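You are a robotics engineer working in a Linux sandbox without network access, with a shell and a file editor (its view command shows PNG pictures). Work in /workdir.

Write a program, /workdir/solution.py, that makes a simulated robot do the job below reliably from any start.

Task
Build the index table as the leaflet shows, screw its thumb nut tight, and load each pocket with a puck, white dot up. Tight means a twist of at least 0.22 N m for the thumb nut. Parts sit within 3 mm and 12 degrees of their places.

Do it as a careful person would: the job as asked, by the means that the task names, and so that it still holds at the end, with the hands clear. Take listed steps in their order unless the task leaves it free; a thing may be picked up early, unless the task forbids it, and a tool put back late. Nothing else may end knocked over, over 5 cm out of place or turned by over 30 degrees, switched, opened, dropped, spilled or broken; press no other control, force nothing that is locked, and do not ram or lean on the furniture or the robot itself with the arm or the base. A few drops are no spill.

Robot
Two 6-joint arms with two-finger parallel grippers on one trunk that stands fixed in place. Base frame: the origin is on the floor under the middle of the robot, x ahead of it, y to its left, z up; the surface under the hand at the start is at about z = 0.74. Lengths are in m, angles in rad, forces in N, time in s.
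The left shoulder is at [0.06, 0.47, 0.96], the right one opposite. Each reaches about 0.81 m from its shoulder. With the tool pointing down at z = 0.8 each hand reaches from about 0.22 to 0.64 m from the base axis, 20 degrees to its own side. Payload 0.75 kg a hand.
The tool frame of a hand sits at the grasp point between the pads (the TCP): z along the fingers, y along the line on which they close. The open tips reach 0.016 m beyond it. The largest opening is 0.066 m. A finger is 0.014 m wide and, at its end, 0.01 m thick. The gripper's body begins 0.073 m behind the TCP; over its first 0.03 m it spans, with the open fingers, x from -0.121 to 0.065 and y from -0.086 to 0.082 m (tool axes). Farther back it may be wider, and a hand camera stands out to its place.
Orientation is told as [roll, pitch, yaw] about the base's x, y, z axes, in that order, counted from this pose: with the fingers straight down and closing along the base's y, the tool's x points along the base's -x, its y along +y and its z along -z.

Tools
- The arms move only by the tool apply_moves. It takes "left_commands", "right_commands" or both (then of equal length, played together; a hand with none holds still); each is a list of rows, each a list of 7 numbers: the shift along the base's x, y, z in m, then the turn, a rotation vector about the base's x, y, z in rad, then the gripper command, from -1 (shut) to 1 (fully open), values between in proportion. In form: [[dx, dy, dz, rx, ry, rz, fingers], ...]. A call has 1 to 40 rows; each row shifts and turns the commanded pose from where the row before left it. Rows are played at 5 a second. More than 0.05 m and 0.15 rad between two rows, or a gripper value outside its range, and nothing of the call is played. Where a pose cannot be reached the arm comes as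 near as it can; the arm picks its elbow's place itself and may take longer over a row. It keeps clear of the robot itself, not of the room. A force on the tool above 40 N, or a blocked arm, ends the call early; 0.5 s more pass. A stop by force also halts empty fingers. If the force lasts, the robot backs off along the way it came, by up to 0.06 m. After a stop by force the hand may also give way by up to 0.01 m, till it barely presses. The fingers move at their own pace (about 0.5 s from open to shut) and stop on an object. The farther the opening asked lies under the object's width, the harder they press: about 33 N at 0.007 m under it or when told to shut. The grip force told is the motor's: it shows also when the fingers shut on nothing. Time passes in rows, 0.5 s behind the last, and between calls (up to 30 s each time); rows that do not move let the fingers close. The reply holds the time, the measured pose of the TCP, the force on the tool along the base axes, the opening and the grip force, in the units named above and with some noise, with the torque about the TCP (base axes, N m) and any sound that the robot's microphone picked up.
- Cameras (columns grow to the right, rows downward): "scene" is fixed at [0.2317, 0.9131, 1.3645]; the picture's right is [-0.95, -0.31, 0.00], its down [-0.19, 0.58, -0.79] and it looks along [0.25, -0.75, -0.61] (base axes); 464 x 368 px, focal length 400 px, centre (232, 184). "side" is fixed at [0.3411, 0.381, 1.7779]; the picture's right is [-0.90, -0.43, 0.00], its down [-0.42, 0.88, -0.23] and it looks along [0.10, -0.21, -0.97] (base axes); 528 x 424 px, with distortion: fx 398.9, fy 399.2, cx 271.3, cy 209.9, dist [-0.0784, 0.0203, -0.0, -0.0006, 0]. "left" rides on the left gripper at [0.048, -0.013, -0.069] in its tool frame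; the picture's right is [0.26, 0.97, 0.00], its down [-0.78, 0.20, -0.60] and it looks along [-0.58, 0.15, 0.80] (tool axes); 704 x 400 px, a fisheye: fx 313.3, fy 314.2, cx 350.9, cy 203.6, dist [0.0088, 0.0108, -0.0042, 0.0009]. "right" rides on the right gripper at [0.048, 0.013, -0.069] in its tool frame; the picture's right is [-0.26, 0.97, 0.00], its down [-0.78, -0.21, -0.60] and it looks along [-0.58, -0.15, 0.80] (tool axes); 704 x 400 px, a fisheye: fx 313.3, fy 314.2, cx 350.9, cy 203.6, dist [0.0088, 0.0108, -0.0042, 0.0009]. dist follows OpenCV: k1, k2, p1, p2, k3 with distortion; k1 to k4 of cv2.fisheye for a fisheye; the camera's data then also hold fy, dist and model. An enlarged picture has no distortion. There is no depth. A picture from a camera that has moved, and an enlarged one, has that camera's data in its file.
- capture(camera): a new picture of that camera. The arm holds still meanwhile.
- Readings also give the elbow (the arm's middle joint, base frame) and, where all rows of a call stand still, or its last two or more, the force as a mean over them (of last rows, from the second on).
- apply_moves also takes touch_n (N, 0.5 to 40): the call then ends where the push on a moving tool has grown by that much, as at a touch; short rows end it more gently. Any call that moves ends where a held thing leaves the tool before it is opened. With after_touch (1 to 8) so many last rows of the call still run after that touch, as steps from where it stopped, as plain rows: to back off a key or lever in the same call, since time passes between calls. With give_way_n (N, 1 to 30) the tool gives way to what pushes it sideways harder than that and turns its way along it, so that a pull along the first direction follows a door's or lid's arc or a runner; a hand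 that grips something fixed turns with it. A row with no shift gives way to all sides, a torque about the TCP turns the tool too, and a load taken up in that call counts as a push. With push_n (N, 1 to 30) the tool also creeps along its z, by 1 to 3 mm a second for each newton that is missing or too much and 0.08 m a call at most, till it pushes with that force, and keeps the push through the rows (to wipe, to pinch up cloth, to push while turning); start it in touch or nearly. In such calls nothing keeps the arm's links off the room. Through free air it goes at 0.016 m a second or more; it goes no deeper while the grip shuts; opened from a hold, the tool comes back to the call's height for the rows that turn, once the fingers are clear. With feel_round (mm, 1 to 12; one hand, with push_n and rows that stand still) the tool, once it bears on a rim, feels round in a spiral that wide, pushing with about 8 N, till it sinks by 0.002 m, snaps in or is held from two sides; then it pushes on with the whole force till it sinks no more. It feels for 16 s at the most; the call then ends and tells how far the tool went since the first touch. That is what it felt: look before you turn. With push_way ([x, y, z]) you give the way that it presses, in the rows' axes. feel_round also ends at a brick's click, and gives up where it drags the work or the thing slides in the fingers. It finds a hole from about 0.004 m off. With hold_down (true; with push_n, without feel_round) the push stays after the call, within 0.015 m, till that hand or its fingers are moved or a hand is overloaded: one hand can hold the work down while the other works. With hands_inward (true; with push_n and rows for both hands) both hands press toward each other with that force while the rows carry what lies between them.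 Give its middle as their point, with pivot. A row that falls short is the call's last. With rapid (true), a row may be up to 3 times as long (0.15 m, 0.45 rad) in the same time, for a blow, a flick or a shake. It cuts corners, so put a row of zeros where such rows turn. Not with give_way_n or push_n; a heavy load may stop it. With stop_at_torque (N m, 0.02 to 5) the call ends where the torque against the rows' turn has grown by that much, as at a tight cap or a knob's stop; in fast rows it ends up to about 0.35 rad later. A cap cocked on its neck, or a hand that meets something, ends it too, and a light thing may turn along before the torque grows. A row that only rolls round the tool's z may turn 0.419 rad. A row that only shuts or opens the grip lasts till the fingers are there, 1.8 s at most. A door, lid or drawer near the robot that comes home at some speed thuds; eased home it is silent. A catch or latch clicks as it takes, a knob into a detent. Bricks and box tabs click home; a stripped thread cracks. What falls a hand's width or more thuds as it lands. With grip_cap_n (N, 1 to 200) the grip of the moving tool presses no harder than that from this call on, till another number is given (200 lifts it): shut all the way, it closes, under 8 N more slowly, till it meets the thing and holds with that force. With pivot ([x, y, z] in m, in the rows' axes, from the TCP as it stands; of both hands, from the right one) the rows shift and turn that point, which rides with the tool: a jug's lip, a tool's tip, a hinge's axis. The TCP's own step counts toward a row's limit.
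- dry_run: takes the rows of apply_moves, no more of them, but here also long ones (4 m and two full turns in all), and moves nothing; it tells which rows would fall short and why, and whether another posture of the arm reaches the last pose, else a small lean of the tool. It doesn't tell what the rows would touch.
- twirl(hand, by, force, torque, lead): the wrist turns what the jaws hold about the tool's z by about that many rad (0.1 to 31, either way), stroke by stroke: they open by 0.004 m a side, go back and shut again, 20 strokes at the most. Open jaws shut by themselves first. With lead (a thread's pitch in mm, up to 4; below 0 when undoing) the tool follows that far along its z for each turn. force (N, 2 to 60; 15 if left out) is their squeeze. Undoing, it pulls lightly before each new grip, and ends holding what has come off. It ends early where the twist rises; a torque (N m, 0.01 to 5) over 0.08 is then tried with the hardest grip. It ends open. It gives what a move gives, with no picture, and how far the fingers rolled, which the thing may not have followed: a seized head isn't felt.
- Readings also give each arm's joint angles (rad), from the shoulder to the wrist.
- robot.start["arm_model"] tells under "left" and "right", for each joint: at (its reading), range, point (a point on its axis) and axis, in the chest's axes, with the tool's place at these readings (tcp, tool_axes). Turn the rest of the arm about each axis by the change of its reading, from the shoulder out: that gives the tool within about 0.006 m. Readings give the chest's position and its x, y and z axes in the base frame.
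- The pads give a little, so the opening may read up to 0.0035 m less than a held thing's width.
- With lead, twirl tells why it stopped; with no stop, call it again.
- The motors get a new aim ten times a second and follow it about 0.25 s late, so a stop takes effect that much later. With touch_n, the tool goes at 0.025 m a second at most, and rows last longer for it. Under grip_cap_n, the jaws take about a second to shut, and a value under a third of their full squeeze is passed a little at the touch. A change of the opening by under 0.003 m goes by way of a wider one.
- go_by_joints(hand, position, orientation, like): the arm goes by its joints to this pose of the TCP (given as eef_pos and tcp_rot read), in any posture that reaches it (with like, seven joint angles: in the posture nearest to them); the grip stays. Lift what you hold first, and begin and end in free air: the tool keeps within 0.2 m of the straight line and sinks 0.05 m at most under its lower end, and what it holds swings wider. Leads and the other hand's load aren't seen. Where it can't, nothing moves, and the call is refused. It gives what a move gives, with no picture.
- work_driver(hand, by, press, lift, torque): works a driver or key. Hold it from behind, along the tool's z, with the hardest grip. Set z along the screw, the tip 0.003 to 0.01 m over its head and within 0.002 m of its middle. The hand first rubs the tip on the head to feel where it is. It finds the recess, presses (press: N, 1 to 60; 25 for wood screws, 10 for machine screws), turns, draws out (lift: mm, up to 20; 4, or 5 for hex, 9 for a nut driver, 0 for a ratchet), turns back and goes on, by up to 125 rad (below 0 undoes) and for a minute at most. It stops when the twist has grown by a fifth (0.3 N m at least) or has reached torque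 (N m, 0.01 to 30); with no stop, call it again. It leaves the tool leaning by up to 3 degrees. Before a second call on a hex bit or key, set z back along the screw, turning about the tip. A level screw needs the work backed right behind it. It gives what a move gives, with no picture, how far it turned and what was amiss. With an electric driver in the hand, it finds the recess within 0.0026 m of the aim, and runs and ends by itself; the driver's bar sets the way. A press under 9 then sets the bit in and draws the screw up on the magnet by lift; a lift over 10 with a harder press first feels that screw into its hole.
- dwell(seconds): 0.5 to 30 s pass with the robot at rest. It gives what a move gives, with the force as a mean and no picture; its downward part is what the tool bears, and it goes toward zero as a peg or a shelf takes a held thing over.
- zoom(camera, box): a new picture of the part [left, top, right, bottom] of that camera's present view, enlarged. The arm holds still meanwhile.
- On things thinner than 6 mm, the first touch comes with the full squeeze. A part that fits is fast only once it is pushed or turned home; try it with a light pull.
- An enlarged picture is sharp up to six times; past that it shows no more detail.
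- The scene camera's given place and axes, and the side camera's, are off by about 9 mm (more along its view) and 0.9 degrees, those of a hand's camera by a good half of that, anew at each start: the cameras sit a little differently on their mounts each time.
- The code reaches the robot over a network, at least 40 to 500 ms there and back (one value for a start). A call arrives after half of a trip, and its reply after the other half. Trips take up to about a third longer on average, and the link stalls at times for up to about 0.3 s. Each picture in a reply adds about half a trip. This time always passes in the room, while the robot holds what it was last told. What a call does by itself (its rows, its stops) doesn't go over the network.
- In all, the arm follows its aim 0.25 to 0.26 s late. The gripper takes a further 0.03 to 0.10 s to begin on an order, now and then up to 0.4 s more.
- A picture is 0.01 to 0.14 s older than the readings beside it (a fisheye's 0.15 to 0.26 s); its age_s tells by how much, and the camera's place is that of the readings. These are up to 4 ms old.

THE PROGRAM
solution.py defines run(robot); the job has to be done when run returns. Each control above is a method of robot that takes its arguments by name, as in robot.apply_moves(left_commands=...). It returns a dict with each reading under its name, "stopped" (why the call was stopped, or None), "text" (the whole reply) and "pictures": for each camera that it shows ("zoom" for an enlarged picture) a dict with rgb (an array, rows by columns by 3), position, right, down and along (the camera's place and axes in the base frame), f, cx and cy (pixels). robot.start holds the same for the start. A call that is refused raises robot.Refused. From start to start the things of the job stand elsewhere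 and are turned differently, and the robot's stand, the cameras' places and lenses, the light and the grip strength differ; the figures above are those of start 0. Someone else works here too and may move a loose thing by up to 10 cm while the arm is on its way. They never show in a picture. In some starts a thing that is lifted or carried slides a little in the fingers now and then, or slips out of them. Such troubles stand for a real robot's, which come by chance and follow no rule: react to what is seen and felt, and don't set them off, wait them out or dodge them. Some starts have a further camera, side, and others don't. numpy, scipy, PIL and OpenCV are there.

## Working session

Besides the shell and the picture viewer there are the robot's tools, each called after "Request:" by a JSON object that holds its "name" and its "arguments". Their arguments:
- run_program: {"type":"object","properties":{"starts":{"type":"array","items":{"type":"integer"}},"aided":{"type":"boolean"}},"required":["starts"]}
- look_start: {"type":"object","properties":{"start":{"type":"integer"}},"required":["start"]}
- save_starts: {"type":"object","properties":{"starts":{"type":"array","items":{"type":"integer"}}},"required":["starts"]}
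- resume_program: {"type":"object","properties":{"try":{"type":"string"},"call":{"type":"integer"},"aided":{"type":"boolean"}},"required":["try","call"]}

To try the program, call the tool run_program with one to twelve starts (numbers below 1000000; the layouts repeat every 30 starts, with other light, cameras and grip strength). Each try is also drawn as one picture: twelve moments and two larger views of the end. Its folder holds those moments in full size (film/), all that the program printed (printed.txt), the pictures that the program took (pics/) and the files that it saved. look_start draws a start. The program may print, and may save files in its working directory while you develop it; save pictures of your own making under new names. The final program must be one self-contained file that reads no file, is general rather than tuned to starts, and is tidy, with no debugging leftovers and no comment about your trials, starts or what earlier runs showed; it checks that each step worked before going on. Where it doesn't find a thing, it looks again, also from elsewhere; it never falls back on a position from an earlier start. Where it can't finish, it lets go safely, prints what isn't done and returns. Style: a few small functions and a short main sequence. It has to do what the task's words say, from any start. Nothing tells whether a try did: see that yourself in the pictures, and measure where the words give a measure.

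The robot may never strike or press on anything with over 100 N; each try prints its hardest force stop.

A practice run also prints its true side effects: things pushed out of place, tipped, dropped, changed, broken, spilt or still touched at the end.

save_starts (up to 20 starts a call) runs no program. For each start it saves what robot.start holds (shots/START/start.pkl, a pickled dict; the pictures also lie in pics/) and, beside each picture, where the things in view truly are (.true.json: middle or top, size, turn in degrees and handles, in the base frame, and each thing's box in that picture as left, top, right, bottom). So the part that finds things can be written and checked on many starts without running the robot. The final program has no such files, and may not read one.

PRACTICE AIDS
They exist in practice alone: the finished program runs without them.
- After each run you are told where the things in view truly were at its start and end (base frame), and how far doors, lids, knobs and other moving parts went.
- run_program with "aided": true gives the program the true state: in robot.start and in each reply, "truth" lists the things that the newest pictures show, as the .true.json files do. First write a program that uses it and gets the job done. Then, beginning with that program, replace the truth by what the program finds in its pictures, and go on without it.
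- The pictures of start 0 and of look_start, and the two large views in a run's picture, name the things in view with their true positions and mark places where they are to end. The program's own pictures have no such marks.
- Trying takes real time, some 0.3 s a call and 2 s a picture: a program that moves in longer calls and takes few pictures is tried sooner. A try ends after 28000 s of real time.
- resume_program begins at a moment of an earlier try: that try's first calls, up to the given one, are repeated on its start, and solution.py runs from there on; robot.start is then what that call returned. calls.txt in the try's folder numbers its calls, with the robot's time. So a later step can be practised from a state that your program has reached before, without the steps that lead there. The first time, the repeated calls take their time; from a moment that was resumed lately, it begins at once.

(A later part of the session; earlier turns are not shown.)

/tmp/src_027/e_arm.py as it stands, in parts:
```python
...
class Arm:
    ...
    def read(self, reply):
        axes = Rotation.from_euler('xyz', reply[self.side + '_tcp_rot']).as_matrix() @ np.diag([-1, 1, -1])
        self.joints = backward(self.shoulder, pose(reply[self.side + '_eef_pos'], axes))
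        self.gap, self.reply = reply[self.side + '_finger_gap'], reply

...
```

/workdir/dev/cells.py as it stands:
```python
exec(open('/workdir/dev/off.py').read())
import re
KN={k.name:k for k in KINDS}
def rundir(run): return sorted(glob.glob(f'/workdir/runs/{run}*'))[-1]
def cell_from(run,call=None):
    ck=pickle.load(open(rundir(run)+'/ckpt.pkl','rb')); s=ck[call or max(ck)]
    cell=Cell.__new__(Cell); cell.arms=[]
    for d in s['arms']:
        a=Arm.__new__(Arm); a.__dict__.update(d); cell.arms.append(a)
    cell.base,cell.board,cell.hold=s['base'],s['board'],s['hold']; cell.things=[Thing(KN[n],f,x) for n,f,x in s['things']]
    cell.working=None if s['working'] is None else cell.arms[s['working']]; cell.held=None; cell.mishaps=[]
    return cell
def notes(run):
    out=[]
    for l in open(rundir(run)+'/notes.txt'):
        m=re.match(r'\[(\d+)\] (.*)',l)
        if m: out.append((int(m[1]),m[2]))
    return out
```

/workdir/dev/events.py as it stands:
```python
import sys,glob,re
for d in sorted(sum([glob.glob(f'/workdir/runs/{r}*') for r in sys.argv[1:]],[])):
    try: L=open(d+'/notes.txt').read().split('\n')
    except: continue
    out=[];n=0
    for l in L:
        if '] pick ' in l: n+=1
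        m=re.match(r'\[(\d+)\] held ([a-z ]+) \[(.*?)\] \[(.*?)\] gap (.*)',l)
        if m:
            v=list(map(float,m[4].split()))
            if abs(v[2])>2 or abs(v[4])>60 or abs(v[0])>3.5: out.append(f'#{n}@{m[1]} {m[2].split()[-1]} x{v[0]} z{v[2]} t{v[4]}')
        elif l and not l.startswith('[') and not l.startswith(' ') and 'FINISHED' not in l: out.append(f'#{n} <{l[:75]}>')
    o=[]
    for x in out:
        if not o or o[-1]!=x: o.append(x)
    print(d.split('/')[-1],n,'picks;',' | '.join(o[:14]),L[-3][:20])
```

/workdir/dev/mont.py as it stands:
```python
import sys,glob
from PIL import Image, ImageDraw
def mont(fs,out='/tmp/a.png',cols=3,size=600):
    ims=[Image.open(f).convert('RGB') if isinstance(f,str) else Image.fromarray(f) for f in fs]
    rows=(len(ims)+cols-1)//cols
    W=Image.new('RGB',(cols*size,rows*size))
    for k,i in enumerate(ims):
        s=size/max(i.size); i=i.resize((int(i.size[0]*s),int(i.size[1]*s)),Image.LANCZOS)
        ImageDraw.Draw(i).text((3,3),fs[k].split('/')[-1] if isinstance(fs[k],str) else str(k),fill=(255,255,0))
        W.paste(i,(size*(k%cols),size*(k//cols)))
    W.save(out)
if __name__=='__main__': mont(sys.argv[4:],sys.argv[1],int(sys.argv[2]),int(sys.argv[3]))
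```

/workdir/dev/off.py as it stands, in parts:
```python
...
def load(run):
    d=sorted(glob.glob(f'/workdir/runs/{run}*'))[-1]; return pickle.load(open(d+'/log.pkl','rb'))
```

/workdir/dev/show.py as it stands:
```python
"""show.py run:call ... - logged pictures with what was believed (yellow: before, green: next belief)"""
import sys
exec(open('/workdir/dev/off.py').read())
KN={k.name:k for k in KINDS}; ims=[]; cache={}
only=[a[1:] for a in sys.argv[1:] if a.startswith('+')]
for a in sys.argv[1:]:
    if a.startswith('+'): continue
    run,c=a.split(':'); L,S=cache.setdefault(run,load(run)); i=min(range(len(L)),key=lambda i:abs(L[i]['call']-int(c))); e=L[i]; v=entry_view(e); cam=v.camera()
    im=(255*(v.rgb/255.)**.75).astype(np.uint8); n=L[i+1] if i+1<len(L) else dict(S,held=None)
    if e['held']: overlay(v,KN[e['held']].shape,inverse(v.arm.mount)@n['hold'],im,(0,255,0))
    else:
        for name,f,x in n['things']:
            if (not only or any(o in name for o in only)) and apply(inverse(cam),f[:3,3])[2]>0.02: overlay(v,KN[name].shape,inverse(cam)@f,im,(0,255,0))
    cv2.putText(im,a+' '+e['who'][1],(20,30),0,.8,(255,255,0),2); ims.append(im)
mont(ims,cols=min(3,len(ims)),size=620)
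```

```bash
cd /workdir; cat dev/off.py; sed -n '/checkpoint room/,$p' runs/027_start14/notes.txt | cut -c1-170 | head -60; sed -n '/checkpoint room/,$p' runs/027_start19/notes.txt | cut -c1-170| head -50
```

```text
"""offline helpers on top of the sources"""
import sys, glob, pickle, os, time
sys.path.insert(0,'/workdir/dev')
note=print
for f in sorted(glob.glob('/workdir/src/[a-z]_*.py')): exec(compile(open(f).read(),f,'exec'))
from mont import mont
np.set_printoptions(precision=4,suppress=True,linewidth=170)
def overlay(view,shape,frame_cam,im=None,col=(255,255,0),masked=True):
    im=view.rgb.copy() if im is None else im
    _,px,n=view.outline(shape,frame_cam,masked)
    for u in px: cv2.circle(im,tuple((u*16).astype(int)),24,col,-1,cv2.LINE_AA,4)
    return im
class FakeArm:
    def __init__(s,side):
        g=1 if side=='left' else -1; s.side=side; s.sign=g
        s.shoulder=np.array([.06,.47*g,.96]); s.offsets=np.zeros(6); s.gap=.066
        s.given_mount=pose([.0477,-.0122*g,-.0698],Rotation.from_matrix([[.2562*g,-.7765,-.5755],[.9666,.206*g,.1525*g],[-.001,-.5955,.8034]]).as_matrix()); s.mount=s.given_mount.copy()
def entry_view(e,arm=None,**k):
    if arm is None: arm=FakeArm(e['side']); arm.offsets,arm.mount=e['offsets'],e['mount']
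    arm.gap=e['gap']; v=View(arm,dict(e['lens'],rgb=cv2.imdecode(e['png'],1)),**k); v.tag=e['tag']; v.call=e['call']; v.who=e['who']; return v
def load(run):
    d=sorted(glob.glob(f'/workdir/runs/{run}*'))[-1]; return pickle.load(open(d+'/log.pkl','rb'))
[157] == checkpoint room real 844 s cpu 129 s sim 350 s
[157] plan ball bearing left cost 0.11 0.11 lean 0.0 [0.5103 0.2103 0.7700]
[161] measure ball bearing 0.76 [4.4 3.1 -5.8 1.2 -3.5 0.4]
[161] plan ball bearing left cost 0.13 0.13 lean 0.0 [0.5103 0.2103 0.7700]
[165] measure ball bearing 0.75 [-0.0 0.2 -0.2 -0.3 -4.3 -0.3]
[171] pick ball bearing [-0.5 -0.1 0.9 2.2 0.4 2.4]
[175] held ball bearing [0.69 0.69 0.69 0.69] [-0.6 0.3 0.7 1.8 -5.7 -0.0] gap 0.0338
[179] held ball bearing [0.77 0.77 0.77 0.77] [-0.2 0.3 0.3 -3.5 19.7 0.0] gap 0.0338
[181]   lined up [0.5 -0.3 0.0 -1.6 -5.0 0.5] -1.1
[182]   dip 0.0065 [-0.5 0.2 -0.7 -0.9 4.1 -2.4] [-0.70 0.60 0.20]
[183]   dip 0.0095 [-0.2 0.7 -0.9 0.3 6.7 -2.4] [-4.70 2.40 2.20]
[184]   rub [0.3 0.5 -2.5 -5.7 2.5 6.7] [0.00 -0.40 -0.20]
[185]   sink 1.5 [0.9 0.7 1.1 -5.3 1.5 3.7] [5.00 -2.70 0.30]
[190] measure ball bearing 0.77 [-0.2 -0.3 -0.1 -9.1 -6.9 0.0]
[190] == checkpoint ball bearing real 957 s cpu 138 s sim 413 s
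[190] plan spindle right cost 3.43 8.91 lean 0.85 [0.2803 0.0584 0.7400]
[194] measure spindle 0.67 [1.9 -2.4 -0.7 0.0 9.3 -34.8]
[198] pick spindle [0.9 -0.2 -0.5 -0.5 0.2 -0.9]
the spindle is not in the hand
the spindle is not in the hand
the spindle is not in the hand
the spindle is not in the hand
[213] board 0.18 [0.2262 -0.0029 0.7400] -1.5798547709164403
[217] board 0.36 [0.6294 -0.0717 0.7400] -1.6599702531007479
[222] board 0.11 [0.6708 0.6891 0.7400] 1.9582656145308748
[225] board 0.45 [0.6315 -0.0671 0.7400] -1.6486556875498484
[228] board 0.38 [0.2282 -0.0193 0.7399] -1.4985809657522262
[230] board 0.16 [0.7242 0.7023 0.7400] 0.7304979762028769
[234] board 0.32 [0.7833 0.6893 0.7400] 0.030964073159645045
[238] board 0.35 [0.7366 0.1491 0.7401] -1.129426338200696
[241] board 0.26 [0.7954 0.7018 0.7399] 0.1269594869024958
[244] board 0.29 [0.2478 0.5652 0.7401] -0.2676506509752074
[255] board 0.16 [0.2243 0.0745 0.7400] -1.5798467773385334
[258] board 0.2 [0.2523 0.1837 0.7400] 1.3809465948455495
[261] board 0.33 [0.6307 -0.0729 0.7401] -1.6491000874745032
[265] board 0.21 [0.7355 -0.1017 0.7400] 2.773630921764194
[268] board 0.34 [0.2417 0.1283 0.7400] 1.2748550455412921
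[272] board 0.28 [0.6612 0.1822 0.7399] -1.774584308234787
[275] board 0.4 [0.2232 -0.0451 0.7400] -1.4784030877042473
[278] board 0.4 [0.6306 -0.0665 0.7402] -1.6280752180849745
[280] board 0.2 [0.7593 0.7086 0.7400] 0.1952063121119565
[282] board 0.33 [0.2191 0.6739 0.7402] 1.617082436667625
[284] board 0.22 [0.7698 0.6983 0.7398] 0.04590756133274881
[288] board 0.29 [0.7063 -0.1008 0.7401] 2.802641526831672
[292] board 0.4 [0.2230 -0.0071 0.7400] -1.4891910197733558
[295] board 0.46 [0.6308 -0.0675 0.7401] -1.645727312725381
[298] board 0.17 [0.8168 0.6593 0.7400] -0.5345434065892581
[302] board 0.21 [0.2586 0.6390 0.7400] 1.3790095862592406
[305] board 0.35 [0.5922 0.7464 0.7400] 2.833561573872811
[308] board 0.23 [0.7692 0.6966 0.7401] 0.2485559522204649
[318] board 0.33 [0.7138 -0.0883 0.7400] 2.761791039089204
[321] board 0.19 [0.2618 -0.0341 0.7400] -1.322126146921824
[324] board 0.3 [0.2552 -0.0377 0.7401] -1.9654526598736373
[327] board 0.51 [0.6310 -0.0682 0.7401] -1.6455067019374603
[327] plan spindle right cost 5.04 10.52 lean 0.85 [0.2803 0.0584 0.7400]
[331] measure spindle 0.21 [-8.0 -3.6 7.9 -6.5 -14.3 -16.5]
the spindle is no longer where it was
[337] board 0.18 [0.2262 0.0052 0.7400] -1.5781178215192224
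[340] board 0.36 [0.6296 -0.0721 0.7398] -1.662486558715927
[344] board 0.14 [0.6716 0.6914 0.7399] 1.8995886551620897
[73] == checkpoint room real 462 s cpu 75 s sim 169 s
[73] plan ball bearing left cost 3.04 3.04 lean 0.2 [0.5061 0.1187 0.7700]
[76] measure ball bearing 0.74 [1.2 -1.1 -0.3 7.3 2.1 -0.2]
[80] pick ball bearing [-0.5 0.1 0.2 -5.2 8.1 2.0]
[83] held ball bearing [0.73 0.73 0.73 0.73] [-0.3 -0.0 0.2 -4.5 12.1 0.0] gap 0.0336
[86] held ball bearing [0.79 0.79 0.79 0.79] [-0.1 -0.1 0.1 -6.3 1.6 -0.0] gap 0.0336
[89]   lined up [-0.1 0.3 0.0 1.6 3.6 -1.5] 1.2
[90]   dip 0.0065 [-0.4 0.9 0.2 0.8 -1.8 -0.2] [-4.10 2.60 1.40]
[91]   dip 0.0095 [-0.5 0.4 -1.0 1.9 -4.6 -1.4] [-4.40 2.00 0.60]
[92]   dip 0.0125 [-1.8 0.6 -4.4 5.2 0.8 -4.2] [-4.40 4.00 0.80]
[93]   sink 1.5 [-1.3 0.2 -0.5 3.0 1.1 -0.4] [1.50 -2.30 3.00]
[97] measure ball bearing 0.73 [-0.6 0.1 0.1 -2.0 -4.5 0.1]
[97] == checkpoint ball bearing real 559 s cpu 85 s sim 235 s
[97] plan spindle right cost 3.26 3.26 lean 0.85 [0.5061 0.1187 0.7570]
[101] measure spindle 0.78 [-0.1 -2.5 -1.0 -8.9 -0.3 -15.9]
[104] pick spindle [-0.2 0.3 0.1 -1.9 5.9 -0.9]
[107] held spindle [0.80 0.80 0.80 0.80] [-0.4 -0.3 0.1 -1.0 8.6 -0.0] gap 0.0114
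[108] !! stopped in row 9 (right hand): the held thing left the tool; the commanded pose is now the measured one None []
the right arm was stopped: stopped in row 9 (right hand): the held thing left the tool; the commanded pose is now the measured one
[114] board 0.43 [0.4711 -0.1948 0.7397] -2.01141379832349
[117] board 0.35 [0.4669 -0.1892 0.7400] -2.7993094368074805
[119] board 0.42 [0.4731 -0.1961 0.7399] -2.003349457914957
[121] board 0.31 [0.4714 -0.1962 0.7400] -2.7501740328285593
[124] board 0.44 [0.4713 -0.1946 0.7397] -2.011800066725846
[127] board 0.2 [0.2011 -0.0572 0.7400] -2.2211269651987715
[130] board 0.33 [0.2373 0.1103 0.7401] 1.3919434741103909
[133] board 0.19 [0.6283 -0.5462 0.7399] -1.6283161753139446
[138] board 0.2 [0.1838 0.5987 0.7400] 2.2609294762737155
[142] board 0.2 [0.2296 -0.0994 0.7399] -1.5573256603337184
[145] board 0.2 [0.2437 0.3296 0.7400] -1.7474511939068171
[148] board 0.25 [0.7713 0.6075 0.7400] 0.05708462485812899
[151] board 0.33 [0.3130 -0.0755 0.7398] -0.4307703479487761
[154] board 0.19 [0.2415 0.6471 0.7401] 1.3409486900573042
[157] board 0.45 [0.4724 -0.1956 0.7395] -2.0081164521887045
[159] board 0.23 [0.2174 0.0814 0.7401] 1.5782298858488477
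[161] board 0.34 [0.2761 -0.0755 0.7398] 0.20734895006564222
[164] board 0.25 [0.3379 0.3544 0.7396] -0.17289288870889277
[166] board 0.3 [0.2431 -0.1120 0.7400] -1.501110026124422
[168] board 0.29 [0.2362 -0.0838 0.7401] -1.4495533556532205
[171] board 0.32 [0.2305 0.6305 0.7400] 1.3423191240206251
[174] board 0.15 [0.6317 -0.5391 0.7400] -1.4826357587046726
[177] board 0.46 [0.4716 -0.1944 0.7396] -2.0120007709339207
[182] board 0.35 [0.2379 0.1035 0.7402] 1.3223231565584992
[185] board 0.15 [0.2699 0.0610 0.7400] 0.17873394570716547
[190] board 0.16 [0.2235 0.5017 0.7400] -1.5583706397848136
[194] board 0.19 [0.1859 0.5562 0.7399] 1.8035196282539654
[198] board 0.27 [0.7988 0.6088 0.7401] 0.05835215990542682
[202] board 0.18 [0.3236 0.4230 0.7400] 1.936347357490562
[207] board 0.29 [0.4043 0.1446 0.7401] 1.3485310699287327
[211] board 0.48 [0.4726 -0.1948 0.7394] -2.0129005037410277
```

```bash
cd /workdir; python3 - <<'E'
import pickle, numpy as np
for run,a,b in (('027_start14',198,208),('027_start19',104,112)):
  R=pickle.load(open(f'/workdir/runs/{run}/replies.pkl','rb'))
  for c,n,r,k in R:
    if a<=c<=b:
        rows=k.get('right_commands')
        print(c,n,r['time_s'],r['right_eef_pos'],r['right_finger_gap'],r['right_grip_force'],r['stopped'],len(rows) if rows else '',np.round(np.sum(rows,0)[:3],3) if rows else '', np.round(np.cumsum(rows,0)[:10,:3],3).tolist() if r['stopped'] else '')
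E
cat > /tmp/t2.py <<'E'
exec(open('/workdir/dev/cells.py').read())
ims=[]
for run,calls in (('027_start14',(210,215,225,327)),('027_start19',(112,114,157,211))):
    L,S=load(run)
    for c in calls:
        e=min(L,key=lambda e:abs(e['call']-c)); im=cv2.imdecode(e['png'],1); cv2.putText(im,f"{run} {e['call']}",(10,25),0,.7,(255,255,0),2); ims.append(im)
mont(ims,cols=4,size=480)
E
python3 /tmp/t2.py
```

```text
198 apply_moves 438.9 [0.6206, -0.0529, 0.8422] 0.024 0.0 None 7 [ 0.009 -0.001 -0.017] 
199 apply_moves 440.1 [0.6206, -0.0529, 0.8415] 0.0113 33.7 None 2 [0. 0. 0.] 
200 apply_moves 442.1 [0.62, -0.0545, 0.8659] 0.0066 33.0 None 7 [-0.002 -0.001  0.035] 
201 apply_moves 444.8 [0.6186, -0.0522, 0.8858] 0.0066 32.8 None 9 [-0.002  0.002  0.008] 
202 apply_moves 446.9 [0.621, -0.0511, 0.8855] 0.0066 33.5 None 7 [-0.001  0.    -0.018] 
203 apply_moves 450.6 [0.6255, -0.0566, 0.8866] 0.0065 32.9 None 14 [ 0.    -0.008 -0.01 ] 
204 apply_moves 452.8 [0.6248, -0.0562, 0.8862] 0.0065 32.8 None 7 [-0.005 -0.002 -0.018] 
205 apply_moves 456.6 [0.6275, -0.0667, 0.8812] 0.0066 33.0 None 14 [-0.001 -0.004 -0.009] 
206 apply_moves 458.4 [0.6287, -0.0618, 0.8802] 0.0066 32.9 None 6 [-0.003  0.003 -0.015] 
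207 apply_moves 459.6 [0.6103, -0.0666, 0.824] 0.0236 0.0 None 2 [0. 0. 0.] 
208 apply_moves 461.4 [0.5942, -0.071, 0.8031] 0.0236 0.2 None 5 [-0.016 -0.004 -0.021] 
104 apply_moves 255.7 [0.4667, -0.1939, 0.8429] 0.0239 0.1 None 5 [0.001 0.001 0.001] 
105 apply_moves 256.9 [0.4668, -0.194, 0.843] 0.0114 33.1 None 2 [0. 0. 0.] 
106 apply_moves 258.9 [0.4655, -0.1954, 0.8746] 0.0114 32.7 None 7 [-0.    -0.002  0.036] 
108 apply_moves 262.1 [0.4714, -0.1464, 0.9255] 0.0003 25.1 stopped in row 9 (right hand): the held thing left the tool; the commanded pose is now the measured one 26 [0.032 0.308 0.021] [[0.0, 0.0, 0.033], [-0.001, -0.001, 0.06], [-0.001, 0.002, 0.056], [-0.001, 0.008, 0.051], [0.0, 0.019, 0.051], [0.002, 0.032, 0.051], [0.003, 0.049, 0.052], [0.005, 0.069, 0.052], [0.008, 0.092, 0.052], [0.01, 0.116, 0.052]]
109 apply_moves 263.4 [0.4717, -0.1486, 0.9264] 0.0241 0.0 None 2 [0. 0. 0.] 
110 apply_moves 265.0 [0.4708, -0.1534, 0.9498] 0.0241 0.0 None 5 [-0.    -0.003  0.021] 
111 apply_moves 269.2 [0.4093, -0.1165, 1.0133] 0.0241 0.1 None 16 [-0.063  0.036  0.063] 
112 apply_moves 270.4 [0.4107, -0.1161, 1.0136] 0.0655 0.0 None 2 [0. 0. 0.] 
```

View /tmp/a.png

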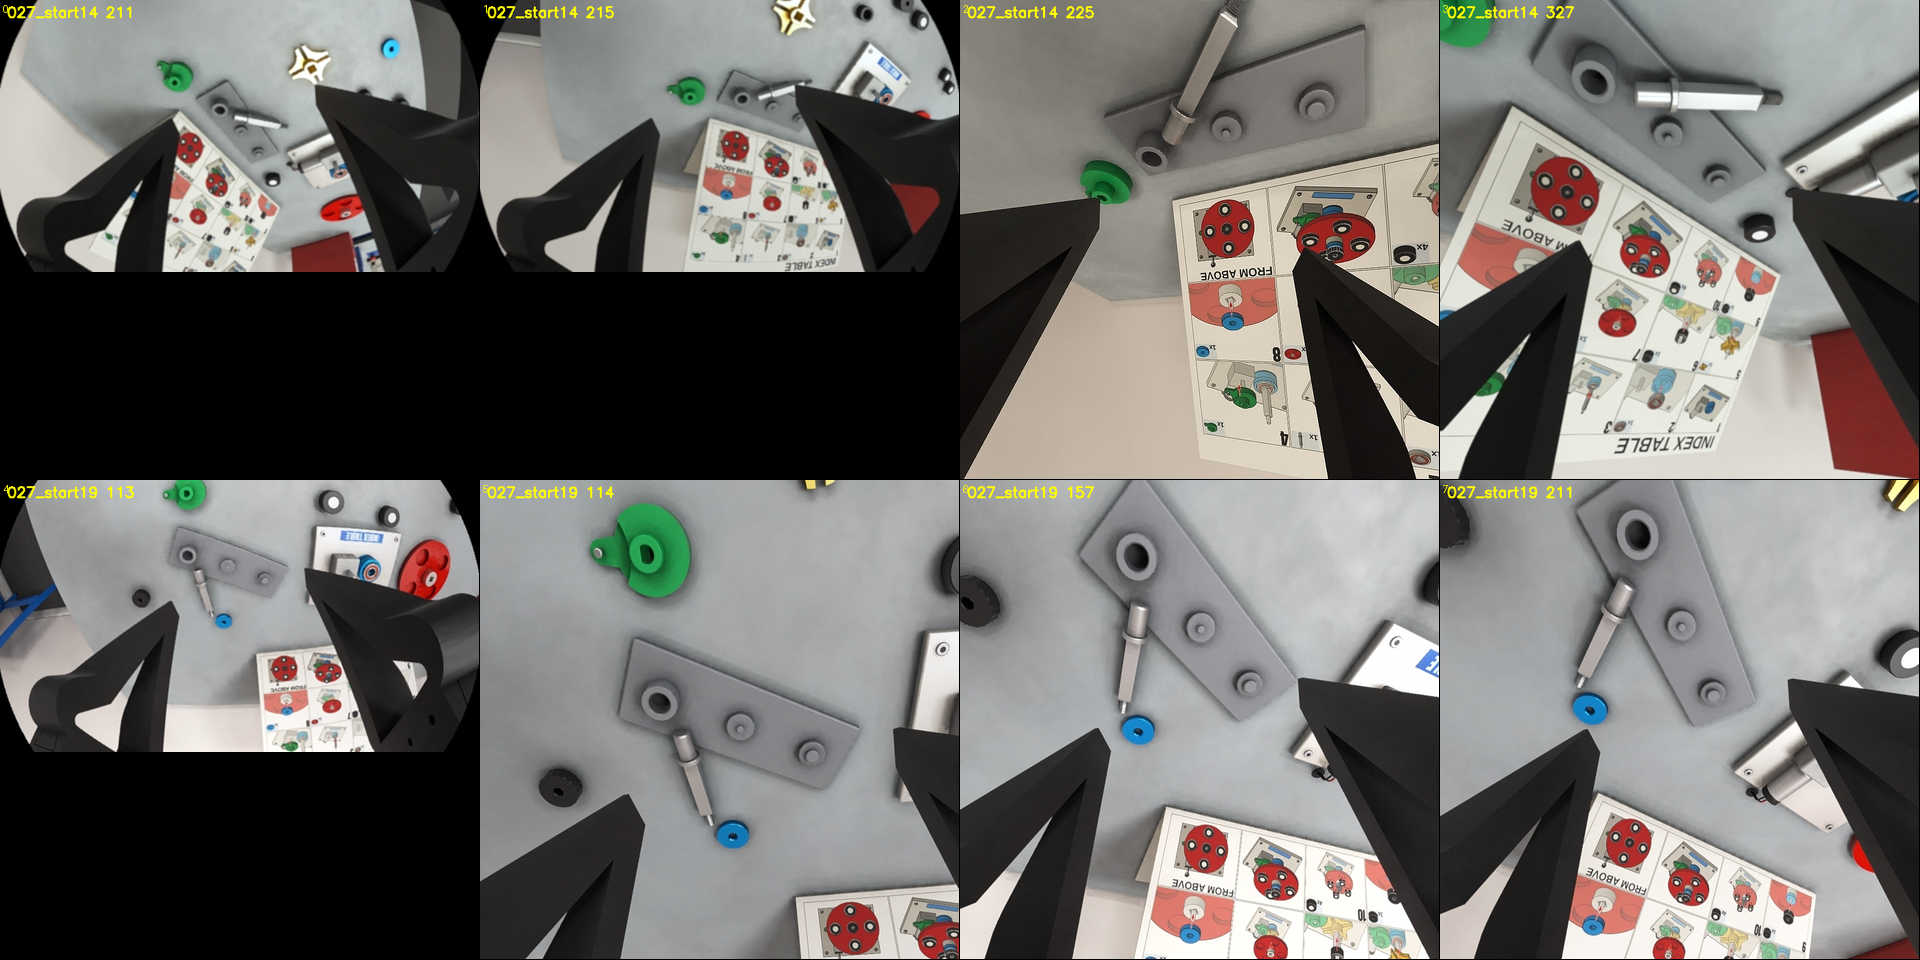

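```bash
cd /workdir; python3 dev/events.py 025 027; grep -n "cross\|!!" runs/027_start35/notes.txt | cut -c1-200 | head -40; python3 - <<'E'
import pickle, numpy as np
L=pickle.load(open('/workdir/dev/layouts.pkl','rb'))
for n,l in (L.items() if isinstance(L,dict) else enumerate(L)):
    b=np.array(l['base'])
    for th in l['things']:
        c=th['centre']; x,y=-(c[1]-b[1]),c[0]-b[0]
        if np.hypot(x-.056,y-.09)<.085: print(n,th['name'],round(x,3),round(y,3),round(c[2],4))
E
```

```text
025_start0 9 picks; #9@322 washer x-3.5 z1.4 t100.6 | #9@335 washer x-5.8 z-11.4 t59.0 | #9 <the clamp washer is not seen in the hand> | #9 <the clamp washer has turned in the hand> | #9 <NOT DONE no clamp washer was found ['clamp washer', 'thumb nut', 'work puck> FINISHED False
025_start1 10 picks; #1 <the spindle is no longer where it was> | #10 <the work puck is not seen in the hand> | #10 <Traceback (most recent call last):> | #10 <<run_path>.Trouble: the work puck is not seen in the hand> | #10 <During handling of the above exception, another exception occurred:> | #10 <Traceback (most recent call last):> | #10 <RuntimeError: dev time limit> 
025_start2 10 picks; #10 <Traceback (most recent call last):> | #10 <RuntimeError: dev time limit> 
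025_start3 0 picks; #0 <NOT DONE a place cannot be looked at ['ball bearing', 'spindle', 'drive cra> FINISHED False
025_start4 14 picks; #4 <the spacer sleeve is no longer where it was> | #5@295 sleeve x0.8 z-6.5 t-59.4 | #6@331 disc x-0.3 z-5.9 t10.4 | #9@413 nut x0.5 z-3.1 t13.5 | #14 <Traceback (most recent call last):> | #14 <RuntimeError: dev time limit> 
025_start5 2 picks; #2 <NOT DONE there is no grip for the ball bearing ['ball bearing', 'spindle', > FINISHED False
025_start7 13 picks;  FINISHED True
025_start9 3 picks; #1@128 puck x-0.5 z-3.0 t9.7 | #3 <no clear way for the left arm> | #3 <Traceback (most recent call last):> | #3 <<run_path>.Trouble: no clear way for the left arm> | #3 <During handling of the above exception, another exception occurred:> | #3 <Traceback (most recent call last):> | #3 <cv2.error: OpenCV(4.12.0) /io/opencv/modules/imgproc/src/imgwarp.cpp:1703: > 
027_start10 14 picks;  FINISHED True
027_start11 7 picks; #3@190 spindle x-5.6 z0.3 t120.6 | #3 <the spindle is not seen where it was put> | #3 <the drive crank is no longer where it was> | #5@310 cross x-0.0 z-3.2 t-2.5 | #6 <the hand does not get down to the spacer sleeve> | #7 <the hand does not get down to the spacer sleeve> | #7 <Traceback (most recent call last):> | #7 <Refused: row 1 steps farther than a row can; nothing moved> 
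027_start12 16 picks;  FINISHED True
027_start13 16 picks; #14@568 puck x-0.2 z-4.4 t-22.5 FINISHED True
027_start14 4 picks; #2 <the work puck is no longer where it was> | #4 <the spindle is not in the hand> | #4 <the spindle is no longer where it was> | #4 <NOT DONE the spindle is not fitted ['spindle', 'drive crank', 'geneva cross> FINISHED False
027_start15 15 picks; #0 <the work puck is no longer where it was> FINISHED True
027_start16 16 picks; #0 <the ball bearing is no longer where it was> FINISHED True
027_start17 14 picks; #6 <the index disc was not gripped> FINISHED True
027_start18 18 picks; #1 <the right arm was stopped: stopped in row 7 (right hand): the held thing le> | #12@427 nut x0.2 z-3.1 t-59.9 | #12 <the nut has missed its thread> FINISHED True
027_start19 2 picks; #2 <the right arm was stopped: stopped in row 9 (right hand): the held thing le> | #2 <the spindle is no longer where it was> | #2 <NOT DONE the spindle is not fitted ['spindle', 'drive crank', 'geneva cross> FINISHED False
027_start35 7 picks; #1@326 cross x5.0 z-0.5 t-242.9 | #1 <the geneva cross has turned in the hand> | #1 <the left arm was stopped: stopped in row 4 (left hand): the force on the to> | #1 <the left arm was stopped: stopped in row 5 (left hand): the held thing left> | #7@524 cross x1.9 z0.0 t-83.6 | #7 <the left arm was stopped: stopped in row 3 (left hand): the force on the to> | #7 <the left arm was stopped: stopped in row 5 (left hand): the held thing left> | #7 <NOT DONE the geneva cross is not fitted ['geneva cross', 'spacer sleeve', '> FINISHED False
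027_start8 0 picks; #0 <Traceback (most recent call last):> | #0 <ZeroDivisionError: division by zero> 
5:[61] inspect geneva cross 0.73 [0.6224 0.0164 0.7358] 0.03
124:[310] room geneva cross 8.68 inf -0.0042 0.03
125:[313] measure geneva cross 0.82 [-2.8 -3.2 5.8 3.1 23.4 -1.0]
126:[316] measure geneva cross 0.76 [0.0 0.3 0.0 -2.8 -0.8 1.7]
127:[322] pick geneva cross [0.1 0.6 0.0 1.2 1.3 6.1]
128:[326] held geneva cross [0.39 0.78 0.78 0.78] [5.0 0.3 -0.5 5.7 -242.9 8.1] gap 0.024
129:the geneva cross has turned in the hand
130:[327] !! stopped in row 4 (left hand): the force on the tool passed its limit at 40 N (the readings are from after the stop); the commanded pose is now the measured one None []
132:[328] !! stopped in row 5 (left hand): the held thing left the tool; the commanded pose is now the measured one None []
134:[334] inspect geneva cross 0.87 [0.6205 0.0277 0.7409] 0.02
203:[508] plan geneva cross left cost inf inf lean 0.3 [0.4994 0.0655 0.7850]
204:[512] measure geneva cross 0.77 [-0.2 -0.8 -0.9 -21.6 14.8 -5.3]
205:[512] plan geneva cross left cost 17.84 17.84 lean 0.85 [0.4994 0.0655 0.7850]
206:[516] measure geneva cross 0.85 [-1.4 -0.8 1.4 10.4 1.0 -1.3]
207:[521] pick geneva cross [0.8 0.3 0.7 4.1 -4.4 -1.1]
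208:[524] held geneva cross [0.81 0.81 0.81 0.81] [1.9 0.5 0.0 14.0 -83.6 9.5] gap 0.0239
209:[525] !! stopped in row 3 (left hand): the force on the tool passed its limit at 40 N (the readings are from after the stop); the commanded pose is now the measured one None []
211:[526] !! stopped in row 5 (left hand): the held thing left the tool; the commanded pose is now the measured one None []
213:[532] inspect geneva cross 0.87 [0.6184 0.0268 0.7402] 0.02
230:[565] plan geneva cross left cost inf inf lean 0.3 [0.4994 0.0655 0.7850]
231:[568] measure geneva cross 0.86 [-1.5 -0.2 1.1 -10.6 13.3 -5.1]
232:[568] plan geneva cross left cost inf inf lean 0.3 [0.4994 0.0655 0.7850]
233:[570] measure geneva cross 0.85 [0.4 -0.1 -0.2 -0.8 0.5 -1.4]
234:[570] plan geneva cross left cost inf inf lean 0.3 [0.4994 0.0655 0.7850]
235:[572] measure geneva cross 0.88 [0.7 -2.3 0.4 -9.4 -2.6 1.7]
236:[572] plan geneva cross left cost inf inf lean 0.3 [0.4994 0.0655 0.7850]
237:[575] measure geneva cross 0.87 [-0.9 2.4 -0.4 8.0 1.9 -0.9]
238:[575] plan geneva cross left cost inf inf lean 0.3 [0.4994 0.0655 0.7850]
239:[577] measure geneva cross 0.86 [-0.2 -0.2 0.1 0.8 0.2 -0.6]
240:[577] plan geneva cross left cost inf inf lean 0.3 [0.4994 0.0655 0.7850]
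241:[579] measure geneva cross 0.87 [0.1 0.1 0.0 -0.3 0.5 0.7]
242:[579] plan geneva cross left cost inf inf lean 0.3 [0.4994 0.0655 0.7850]
243:[582] measure geneva cross 0.88 [-0.1 -0.2 -0.2 0.1 0.2 -0.5]
244:[582] plan geneva cross left cost inf inf lean 0.3 [0.4994 0.0655 0.7850]
245:[585] measure geneva cross 0.86 [0.2 -0.0 -0.0 -0.5 0.0 0.1]
246:NOT DONE the geneva cross is not fitted ['geneva cross', 'spacer sleeve', 'index disc', 'clamp washer', 'thumb nut', 'work puck', 'work puck', 'work puck', 'work puck']
0 ball bearing 0.006 0.073 0.757
2 work puck -0.011 0.119 0.749
3 spacer sleeve -0.011 0.111 0.748
5 geneva cross 0.052 0.119 0.752
6 ball bearing 0.029 0.143 0.745
7 ball bearing 0.015 0.094 0.753
9 work puck 0.035 0.165 0.749
10 ball bearing 0.129 0.061 0.745
11 ball bearing 0.106 0.036 0.757
13 thumb nut 0.08 0.114 0.75
14 work puck -0.003 0.123 0.749
16 ball bearing 0.133 0.108 0.745
17 clamp washer 0.095 0.149 0.744
```

```bash
cd /workdir; grep -n -B4 -A12 "spindle is no longer" runs/025_start1/notes.txt | cut -c1-170; grep -n -B12 -A8 "spindle is not seen where" runs/027_start11/notes.txt | cut -c1-170;  for s in 025_start4 027_start11 027_start14 027_start15 027_start16; do echo $s; grep -h -B2 -A4 "is no longer" runs/$s/notes.txt | head -8 | cut -c1-170; done; python3 dev/show.py +cross 027_start35:313 027_start35:326 027_start35:334 027_start35:512 027_start35:516 027_start35:524
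```

```text
48-[123] measure ball bearing 0.73 [-1.0 -1.5 0.2 -4.5 3.2 0.0]
49-[123] == checkpoint ball bearing real 1142 s cpu 160 s sim 316 s
50-[123] plan spindle right cost 2.25 2.25 lean 0.6 [0.5023 0.0664 0.7570]
51-[127] measure spindle 0.55 [3.1 -4.2 -1.1 -9.8 -19.3 -2.3]
52:the spindle is no longer where it was
53-[134] board 0.64 [0.5533 -0.2708 0.7394] -1.562903652892406
54-[134] plan spindle right cost 2.25 2.25 lean 0.6 [0.5023 0.0664 0.7570]
55-[137] measure spindle 0.57 [2.9 -2.0 -1.3 -7.7 -16.9 -1.9]
56-[141] pick spindle [-0.5 -0.2 0.3 4.4 2.0 -1.8]
57-[144] held spindle [0.72 0.72 0.72 0.72] [-2.5 -0.0 -0.5 -0.4 32.3 -0.0] gap 0.0114
58-[148] held spindle [0.76 0.67 0.76 0.67] [0.3 0.1 -0.1 -0.8 -15.9 -0.0] gap 0.0114
59-[158]   lined up [-0.2 1.2 0.0 7.8 -2.4 5.5] 4.6
60-[159]   dip 0.006 [0.7 2.4 -0.3 6.0 -5.8 2.6] [2.10 3.10 -0.50]
61-[160]   dip 0.01 [2.9 5.1 -0.5 16.0 -15.6 4.7] [2.50 2.50 2.90]
62-[161]   dip 0.015 [4.9 8.4 -0.5 41.8 -13.0 -24.6] [-1.20 -1.00 3.10]
63-[162]   dip 0.02 [7.5 10.3 -0.5 20.8 -54.9 44.3] [0.20 1.90 6.40]
64-[165] held spindle [0.75 0.74 0.75 0.75] [-1.8 0.4 0.1 0.7 19.9 -0.0] gap 0.0114
91-[223]   dip 0.0155 [-1.3 -0.9 1.0 -51.2 53.4 26.0] [10.10 -0.30 9.70]
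92-[224]   rub [-0.9 -2.2 1.1 -47.5 55.2 25.8] [4.50 0.80 9.30]
93-[227] held spindle [0.70 0.70 0.70 0.70] [0.3 0.7 0.3 1.9 -5.3 -0.2] gap 0.0113
94-[228]   lined up [0.3 -0.3 0.0 2.4 2.0 -3.1] -0.5
95-[229]   dip 0.0065 [-0.5 1.9 1.6 -5.2 -4.9 3.7] [-6.00 2.90 1.70]
96-[230]   dip 0.0095 [-0.4 1.7 1.5 -14.2 5.9 1.7] [3.70 0.10 6.10]
97-[231]   rub [1.1 3.4 -2.6 -1.5 -0.7 11.5] [-4.20 1.90 -0.70]
98-[232]   dip 0.0125 [1.1 3.2 -7.7 -0.4 0.2 12.4] [0.90 -0.10 0.80]
99-[233]   sink 1.5 [1.8 2.5 3.7 2.5 -0.6 6.8] [1.80 1.40 2.40]
100-[234]   sink 3 [1.8 2.2 1.5 3.4 -2.9 4.7] [0.40 1.50 5.90]
101-[236]   sink 4.5 [0.9 1.2 1.4 3.4 0.1 1.2] [0.60 1.20 8.20]
102-[242] measure spindle 0.46 [2.4 3.8 0.4 28.0 -14.9 30.1]
103:the spindle is not seen where it was put
104-[248] measure spindle 0.77 [0.4 -0.4 0.8 4.4 -5.8 -0.5]
105-[248] == checkpoint spindle real 1229 s cpu 187 s sim 589 s
106-[248] plan drive crank left cost 4.08 4.08 lean 0.6 [0.4584 0.1605 0.7800]
107-[252] measure drive crank 0 [0.0 0.0 -4.0 0.3 -0.2 -100.0]
108-the drive crank is no longer where it was
109-[259] inspect drive crank 0.87 [0.6191 0.1686 0.7398] 0.01
110-[259] plan drive crank left cost 2.68 2.68 lean 0.4 [0.4584 0.1605 0.7800]
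111-[263] measure drive crank 0.86 [0.0 0.2 -0.2 1.0 -5.2 4.1]
025_start4
[260] plan spacer sleeve left cost 0.19 0.19 lean 0.0 [0.4532 0.2176 0.8070]
[264] measure spacer sleeve 0 [0.0 0.0 -4.0 0.0 0.0 0.0]
the spacer sleeve is no longer where it was
[271] inspect spacer sleeve 0.81 [0.3748 -0.0709 0.7422] 0.0
[271] plan spacer sleeve left cost 0.83 0.83 lean 0.2 [0.4532 0.2176 0.8070]
[275] measure spacer sleeve 0.72 [-0.0 -0.6 0.3 -4.0 4.2 0.1]
[287] pick spacer sleeve [-0.4 1.3 -0.3 10.5 -3.2 -0.7]
027_start11
[248] plan drive crank left cost 4.08 4.08 lean 0.6 [0.4584 0.1605 0.7800]
[252] measure drive crank 0 [0.0 0.0 -4.0 0.3 -0.2 -100.0]
the drive crank is no longer where it was
[259] inspect drive crank 0.87 [0.6191 0.1686 0.7398] 0.01
[259] plan drive crank left cost 2.68 2.68 lean 0.4 [0.4584 0.1605 0.7800]
[263] measure drive crank 0.86 [0.0 0.2 -0.2 1.0 -5.2 4.1]
[275] pick drive crank [-1.8 1.3 -0.9 7.1 7.2 4.8]
027_start14
[145] room work puck 0.51 inf 0.0008 0.0
[150] measure work puck 0.01 [16.3 1.6 1.1 0.2 -4.3 -0.1]
the work puck is no longer where it was
[157] inspect work puck 0.82 [0.6673 0.1739 0.7395] 0.0
[157] room work puck 0.01 0.03 0.0022 0.0
[157] room work puck 0.01 0.01 0.0004 0.0
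[157] room work puck 0.01 0.01 0.0007 0.0
--
027_start15
[89] room work puck 0.69 11.27 0.0003 0.0
[93] measure work puck 0.0 [1.6 16.2 0.2 -1.6 0.3 0.1]
the work puck is no longer where it was
[100] inspect work puck 0.82 [0.6542 0.2073 0.7389] 0.0
[100] room work puck 0.03 0.66 0.0002 0.0
[100] room work puck 0.01 0.01 0.0012 0.0
[100] room work puck 0.01 0.01 0.0003 0.0
027_start16
[110] plan ball bearing right cost 4.36 4.36 lean 0.6 [0.5064 0.0624 0.7700]
[114] measure ball bearing 0 [0.0 0.0 -4.0 0.0 0.0 0.0]
the ball bearing is no longer where it was
[120] inspect ball bearing 0.81 [0.6321 -0.1631 0.7399] 0.0
[120] plan ball bearing right cost 1.31 4.05 lean 0.4 [0.2912 -0.0448 0.7400]
[123] measure ball bearing 0.76 [-0.3 1.2 0.5 0.3 -2.8 -0.2]
[126] pick ball bearing [-0.7 -0.6 -0.7 0.7 7.7 1.2]
```

View /tmp/a.png

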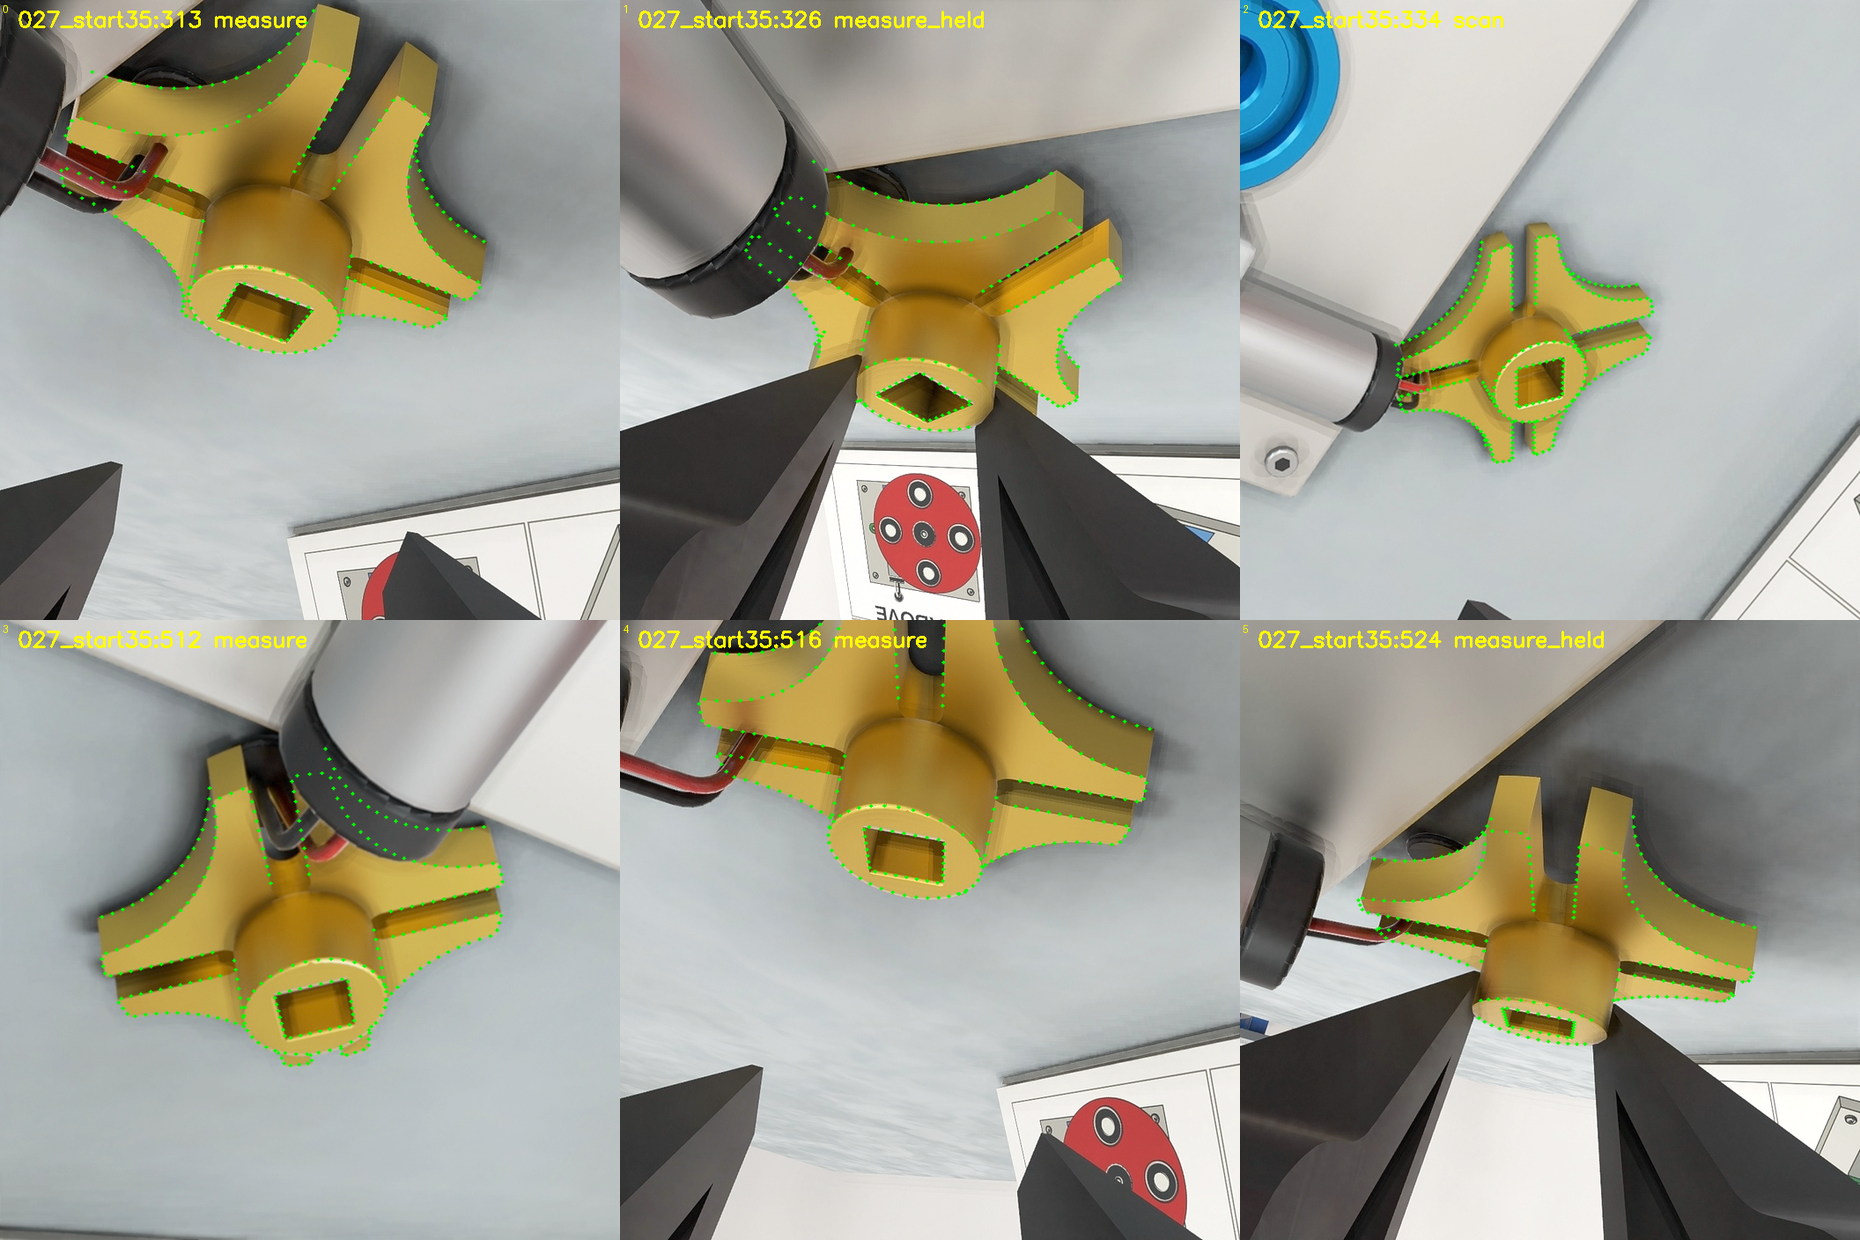

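```bash
cd /workdir; python3 - <<'E'
import pickle, numpy as np,glob
out=[]
for d in sorted(glob.glob('/workdir/runs/027_*')):
    try: R=pickle.load(open(d+'/replies.pkl','rb'))
    except Exception as e: continue
    for i in range(2,len(R)-1):
        c,n,r,k=R[i]
        for s in('left','right'):
            rows=k.get(s+'_commands'); prev=R[i-1][3].get(s+'_commands')
            if rows and prev and len(prev)==2 and prev[0][6]==-1 and not np.any(np.array(prev)[:,:6]) and 0.03<np.sum(rows,0)[2]<0.045:
                rise=r[s+'_eef_pos'][2]-R[i-1][2][s+'_eef_pos'][2]
                out.append((round(rise*1e3,1),d[-11:],c,r[s+'_contact_force'],r[s+'_finger_gap'],np.round(np.subtract(r[s+'_eef_pos'],R[i-1][2][s+'_eef_pos'])[:2]*1e3,1)))
out.sort(key=lambda o:o[0]); print(len(out))
for o in out[:16]+out[-3:]: print(o)
print(np.percentile([o[0] for o in out],[5,25,50,75]))
E
```

```text
119
(9.3, '027_start35', 523, [15.5, -8.9, -12.2], 0.0239, array([-3.7,  6. ]))
(10.1, '027_start35', 324, [6.1, -5.4, -9.3], 0.024, array([-4.7,  5.4]))
(22.5, '027_start16', 224, [4.9, -7.3, -4.3], 0.0243, array([-3. ,  1.8]))
(23.6, '027_start15', 141, [2.6, 1.6, -3.3], 0.0112, array([-4.2, -0.4]))
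(24.0, '027_start14', 135, [10.7, 11.5, -3.2], 0.0322, array([-2.2, -1.9]))
(24.4, '027_start14', 200, [12.1, 12.6, 0.3], 0.0066, array([-0.6, -1.6]))
(24.7, '027_start15', 233, [5.0, -8.9, -3.2], 0.0238, array([-1.8,  0.7]))
(25.9, '027_start13', 268, [6.0, -7.9, -3.0], 0.0243, array([-1. ,  1.1]))
(26.6, '027_start11', 304, [-1.3, 0.7, -2.7], 0.0236, array([-1.,  1.]))
(26.7, '027_start11', 277, [10.2, -6.1, -2.2], 0.0194, array([-2.4,  2.6]))
(27.2, '027_start17', 152, [6.4, 2.4, -2.3], 0.0197, array([-1.3, -0.9]))
(27.3, '027_start10', 159, [6.2, -14.9, -2.7], 0.0195, array([-1.2,  2.7]))
(27.3, '027_start12', 368, [-1.3, -1.3, -0.8], 0.0347, array([-0.5, -0.9]))
(27.4, '027_start16', 280, [3.4, -1.2, -5.0], 0.0348, array([-3.5,  0.8]))
(27.5, '027_start12', 216, [3.8, -4.7, -3.3], 0.0237, array([-0.6,  1.9]))
(27.6, '027_start16', 128, [3.7, 1.4, -2.3], 0.0332, array([0. , 0.6]))
(34.9, '027_start12', 344, [2.9, -6.9, -2.3], 0.0327, array([ 0.9, -1.6]))
(35.0, '027_start35', 455, [-7.3, -4.6, -3.2], 0.011, array([-2. , -1.3]))
(36.3, '027_start12', 530, [0.3, -0.7, -1.3], 0.036, array([-0.4, -0.1]))
[24.67 29.15 31.1  32.8 ]
```

```bash
cd /workdir; python3 - <<'E'
import pickle, numpy as np,glob
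np.set_printoptions(precision=4,suppress=True,linewidth=170)
T=[]
for d in sorted(glob.glob('/workdir/runs/027_*')):
    try: C=pickle.load(open(d+'/ckpt.pkl','rb'))
    except Exception as e: continue
    t=np.array([a['trim'] for s in C.values() for a in s['arms']]); print(d[-12:],abs(t).max(0))
E
cat dev/sub.py
```

```text
/027_start10 [0.0065 0.0142 0.0124 0.0457 0.0109 0.046 ]
/027_start11 [1.6944 0.9372 2.3524 2.0327 2.1457 1.8687]
/027_start12 [0.0161 0.0127 0.0272 0.0357 0.0221 0.04  ]
/027_start13 [0.0068 0.0174 0.0251 0.0126 0.0235 0.0094]
/027_start14 [0.0053 0.0114 0.0076 0.0086 0.0099 0.0065]
/027_start15 [0.0056 0.0153 0.0324 0.0132 0.0247 0.0175]
/027_start16 [0.0155 0.0186 0.033  0.0234 0.0199 0.0226]
/027_start17 [0.0075 0.0167 0.0148 0.0093 0.0138 0.0122]
/027_start18 [0.0087 0.0142 0.0309 0.0113 0.0226 0.0117]
/027_start19 [0.014  0.0262 0.0183 0.0092 0.0135 0.0143]
/027_start35 [0.0094 0.0213 0.06   0.0149 0.0383 0.0151]
s/027_start8 [0.0016 0.0049 0.0061 0.0082 0.0057 0.0065]
def sub(f,a,b):
    f='/workdir/src/'+f if '/' not in f else f
    s=open(f).read(); assert s.count(a)==1,(f,a,s.count(a)); open(f,'w').write(s.replace(a,b))
```

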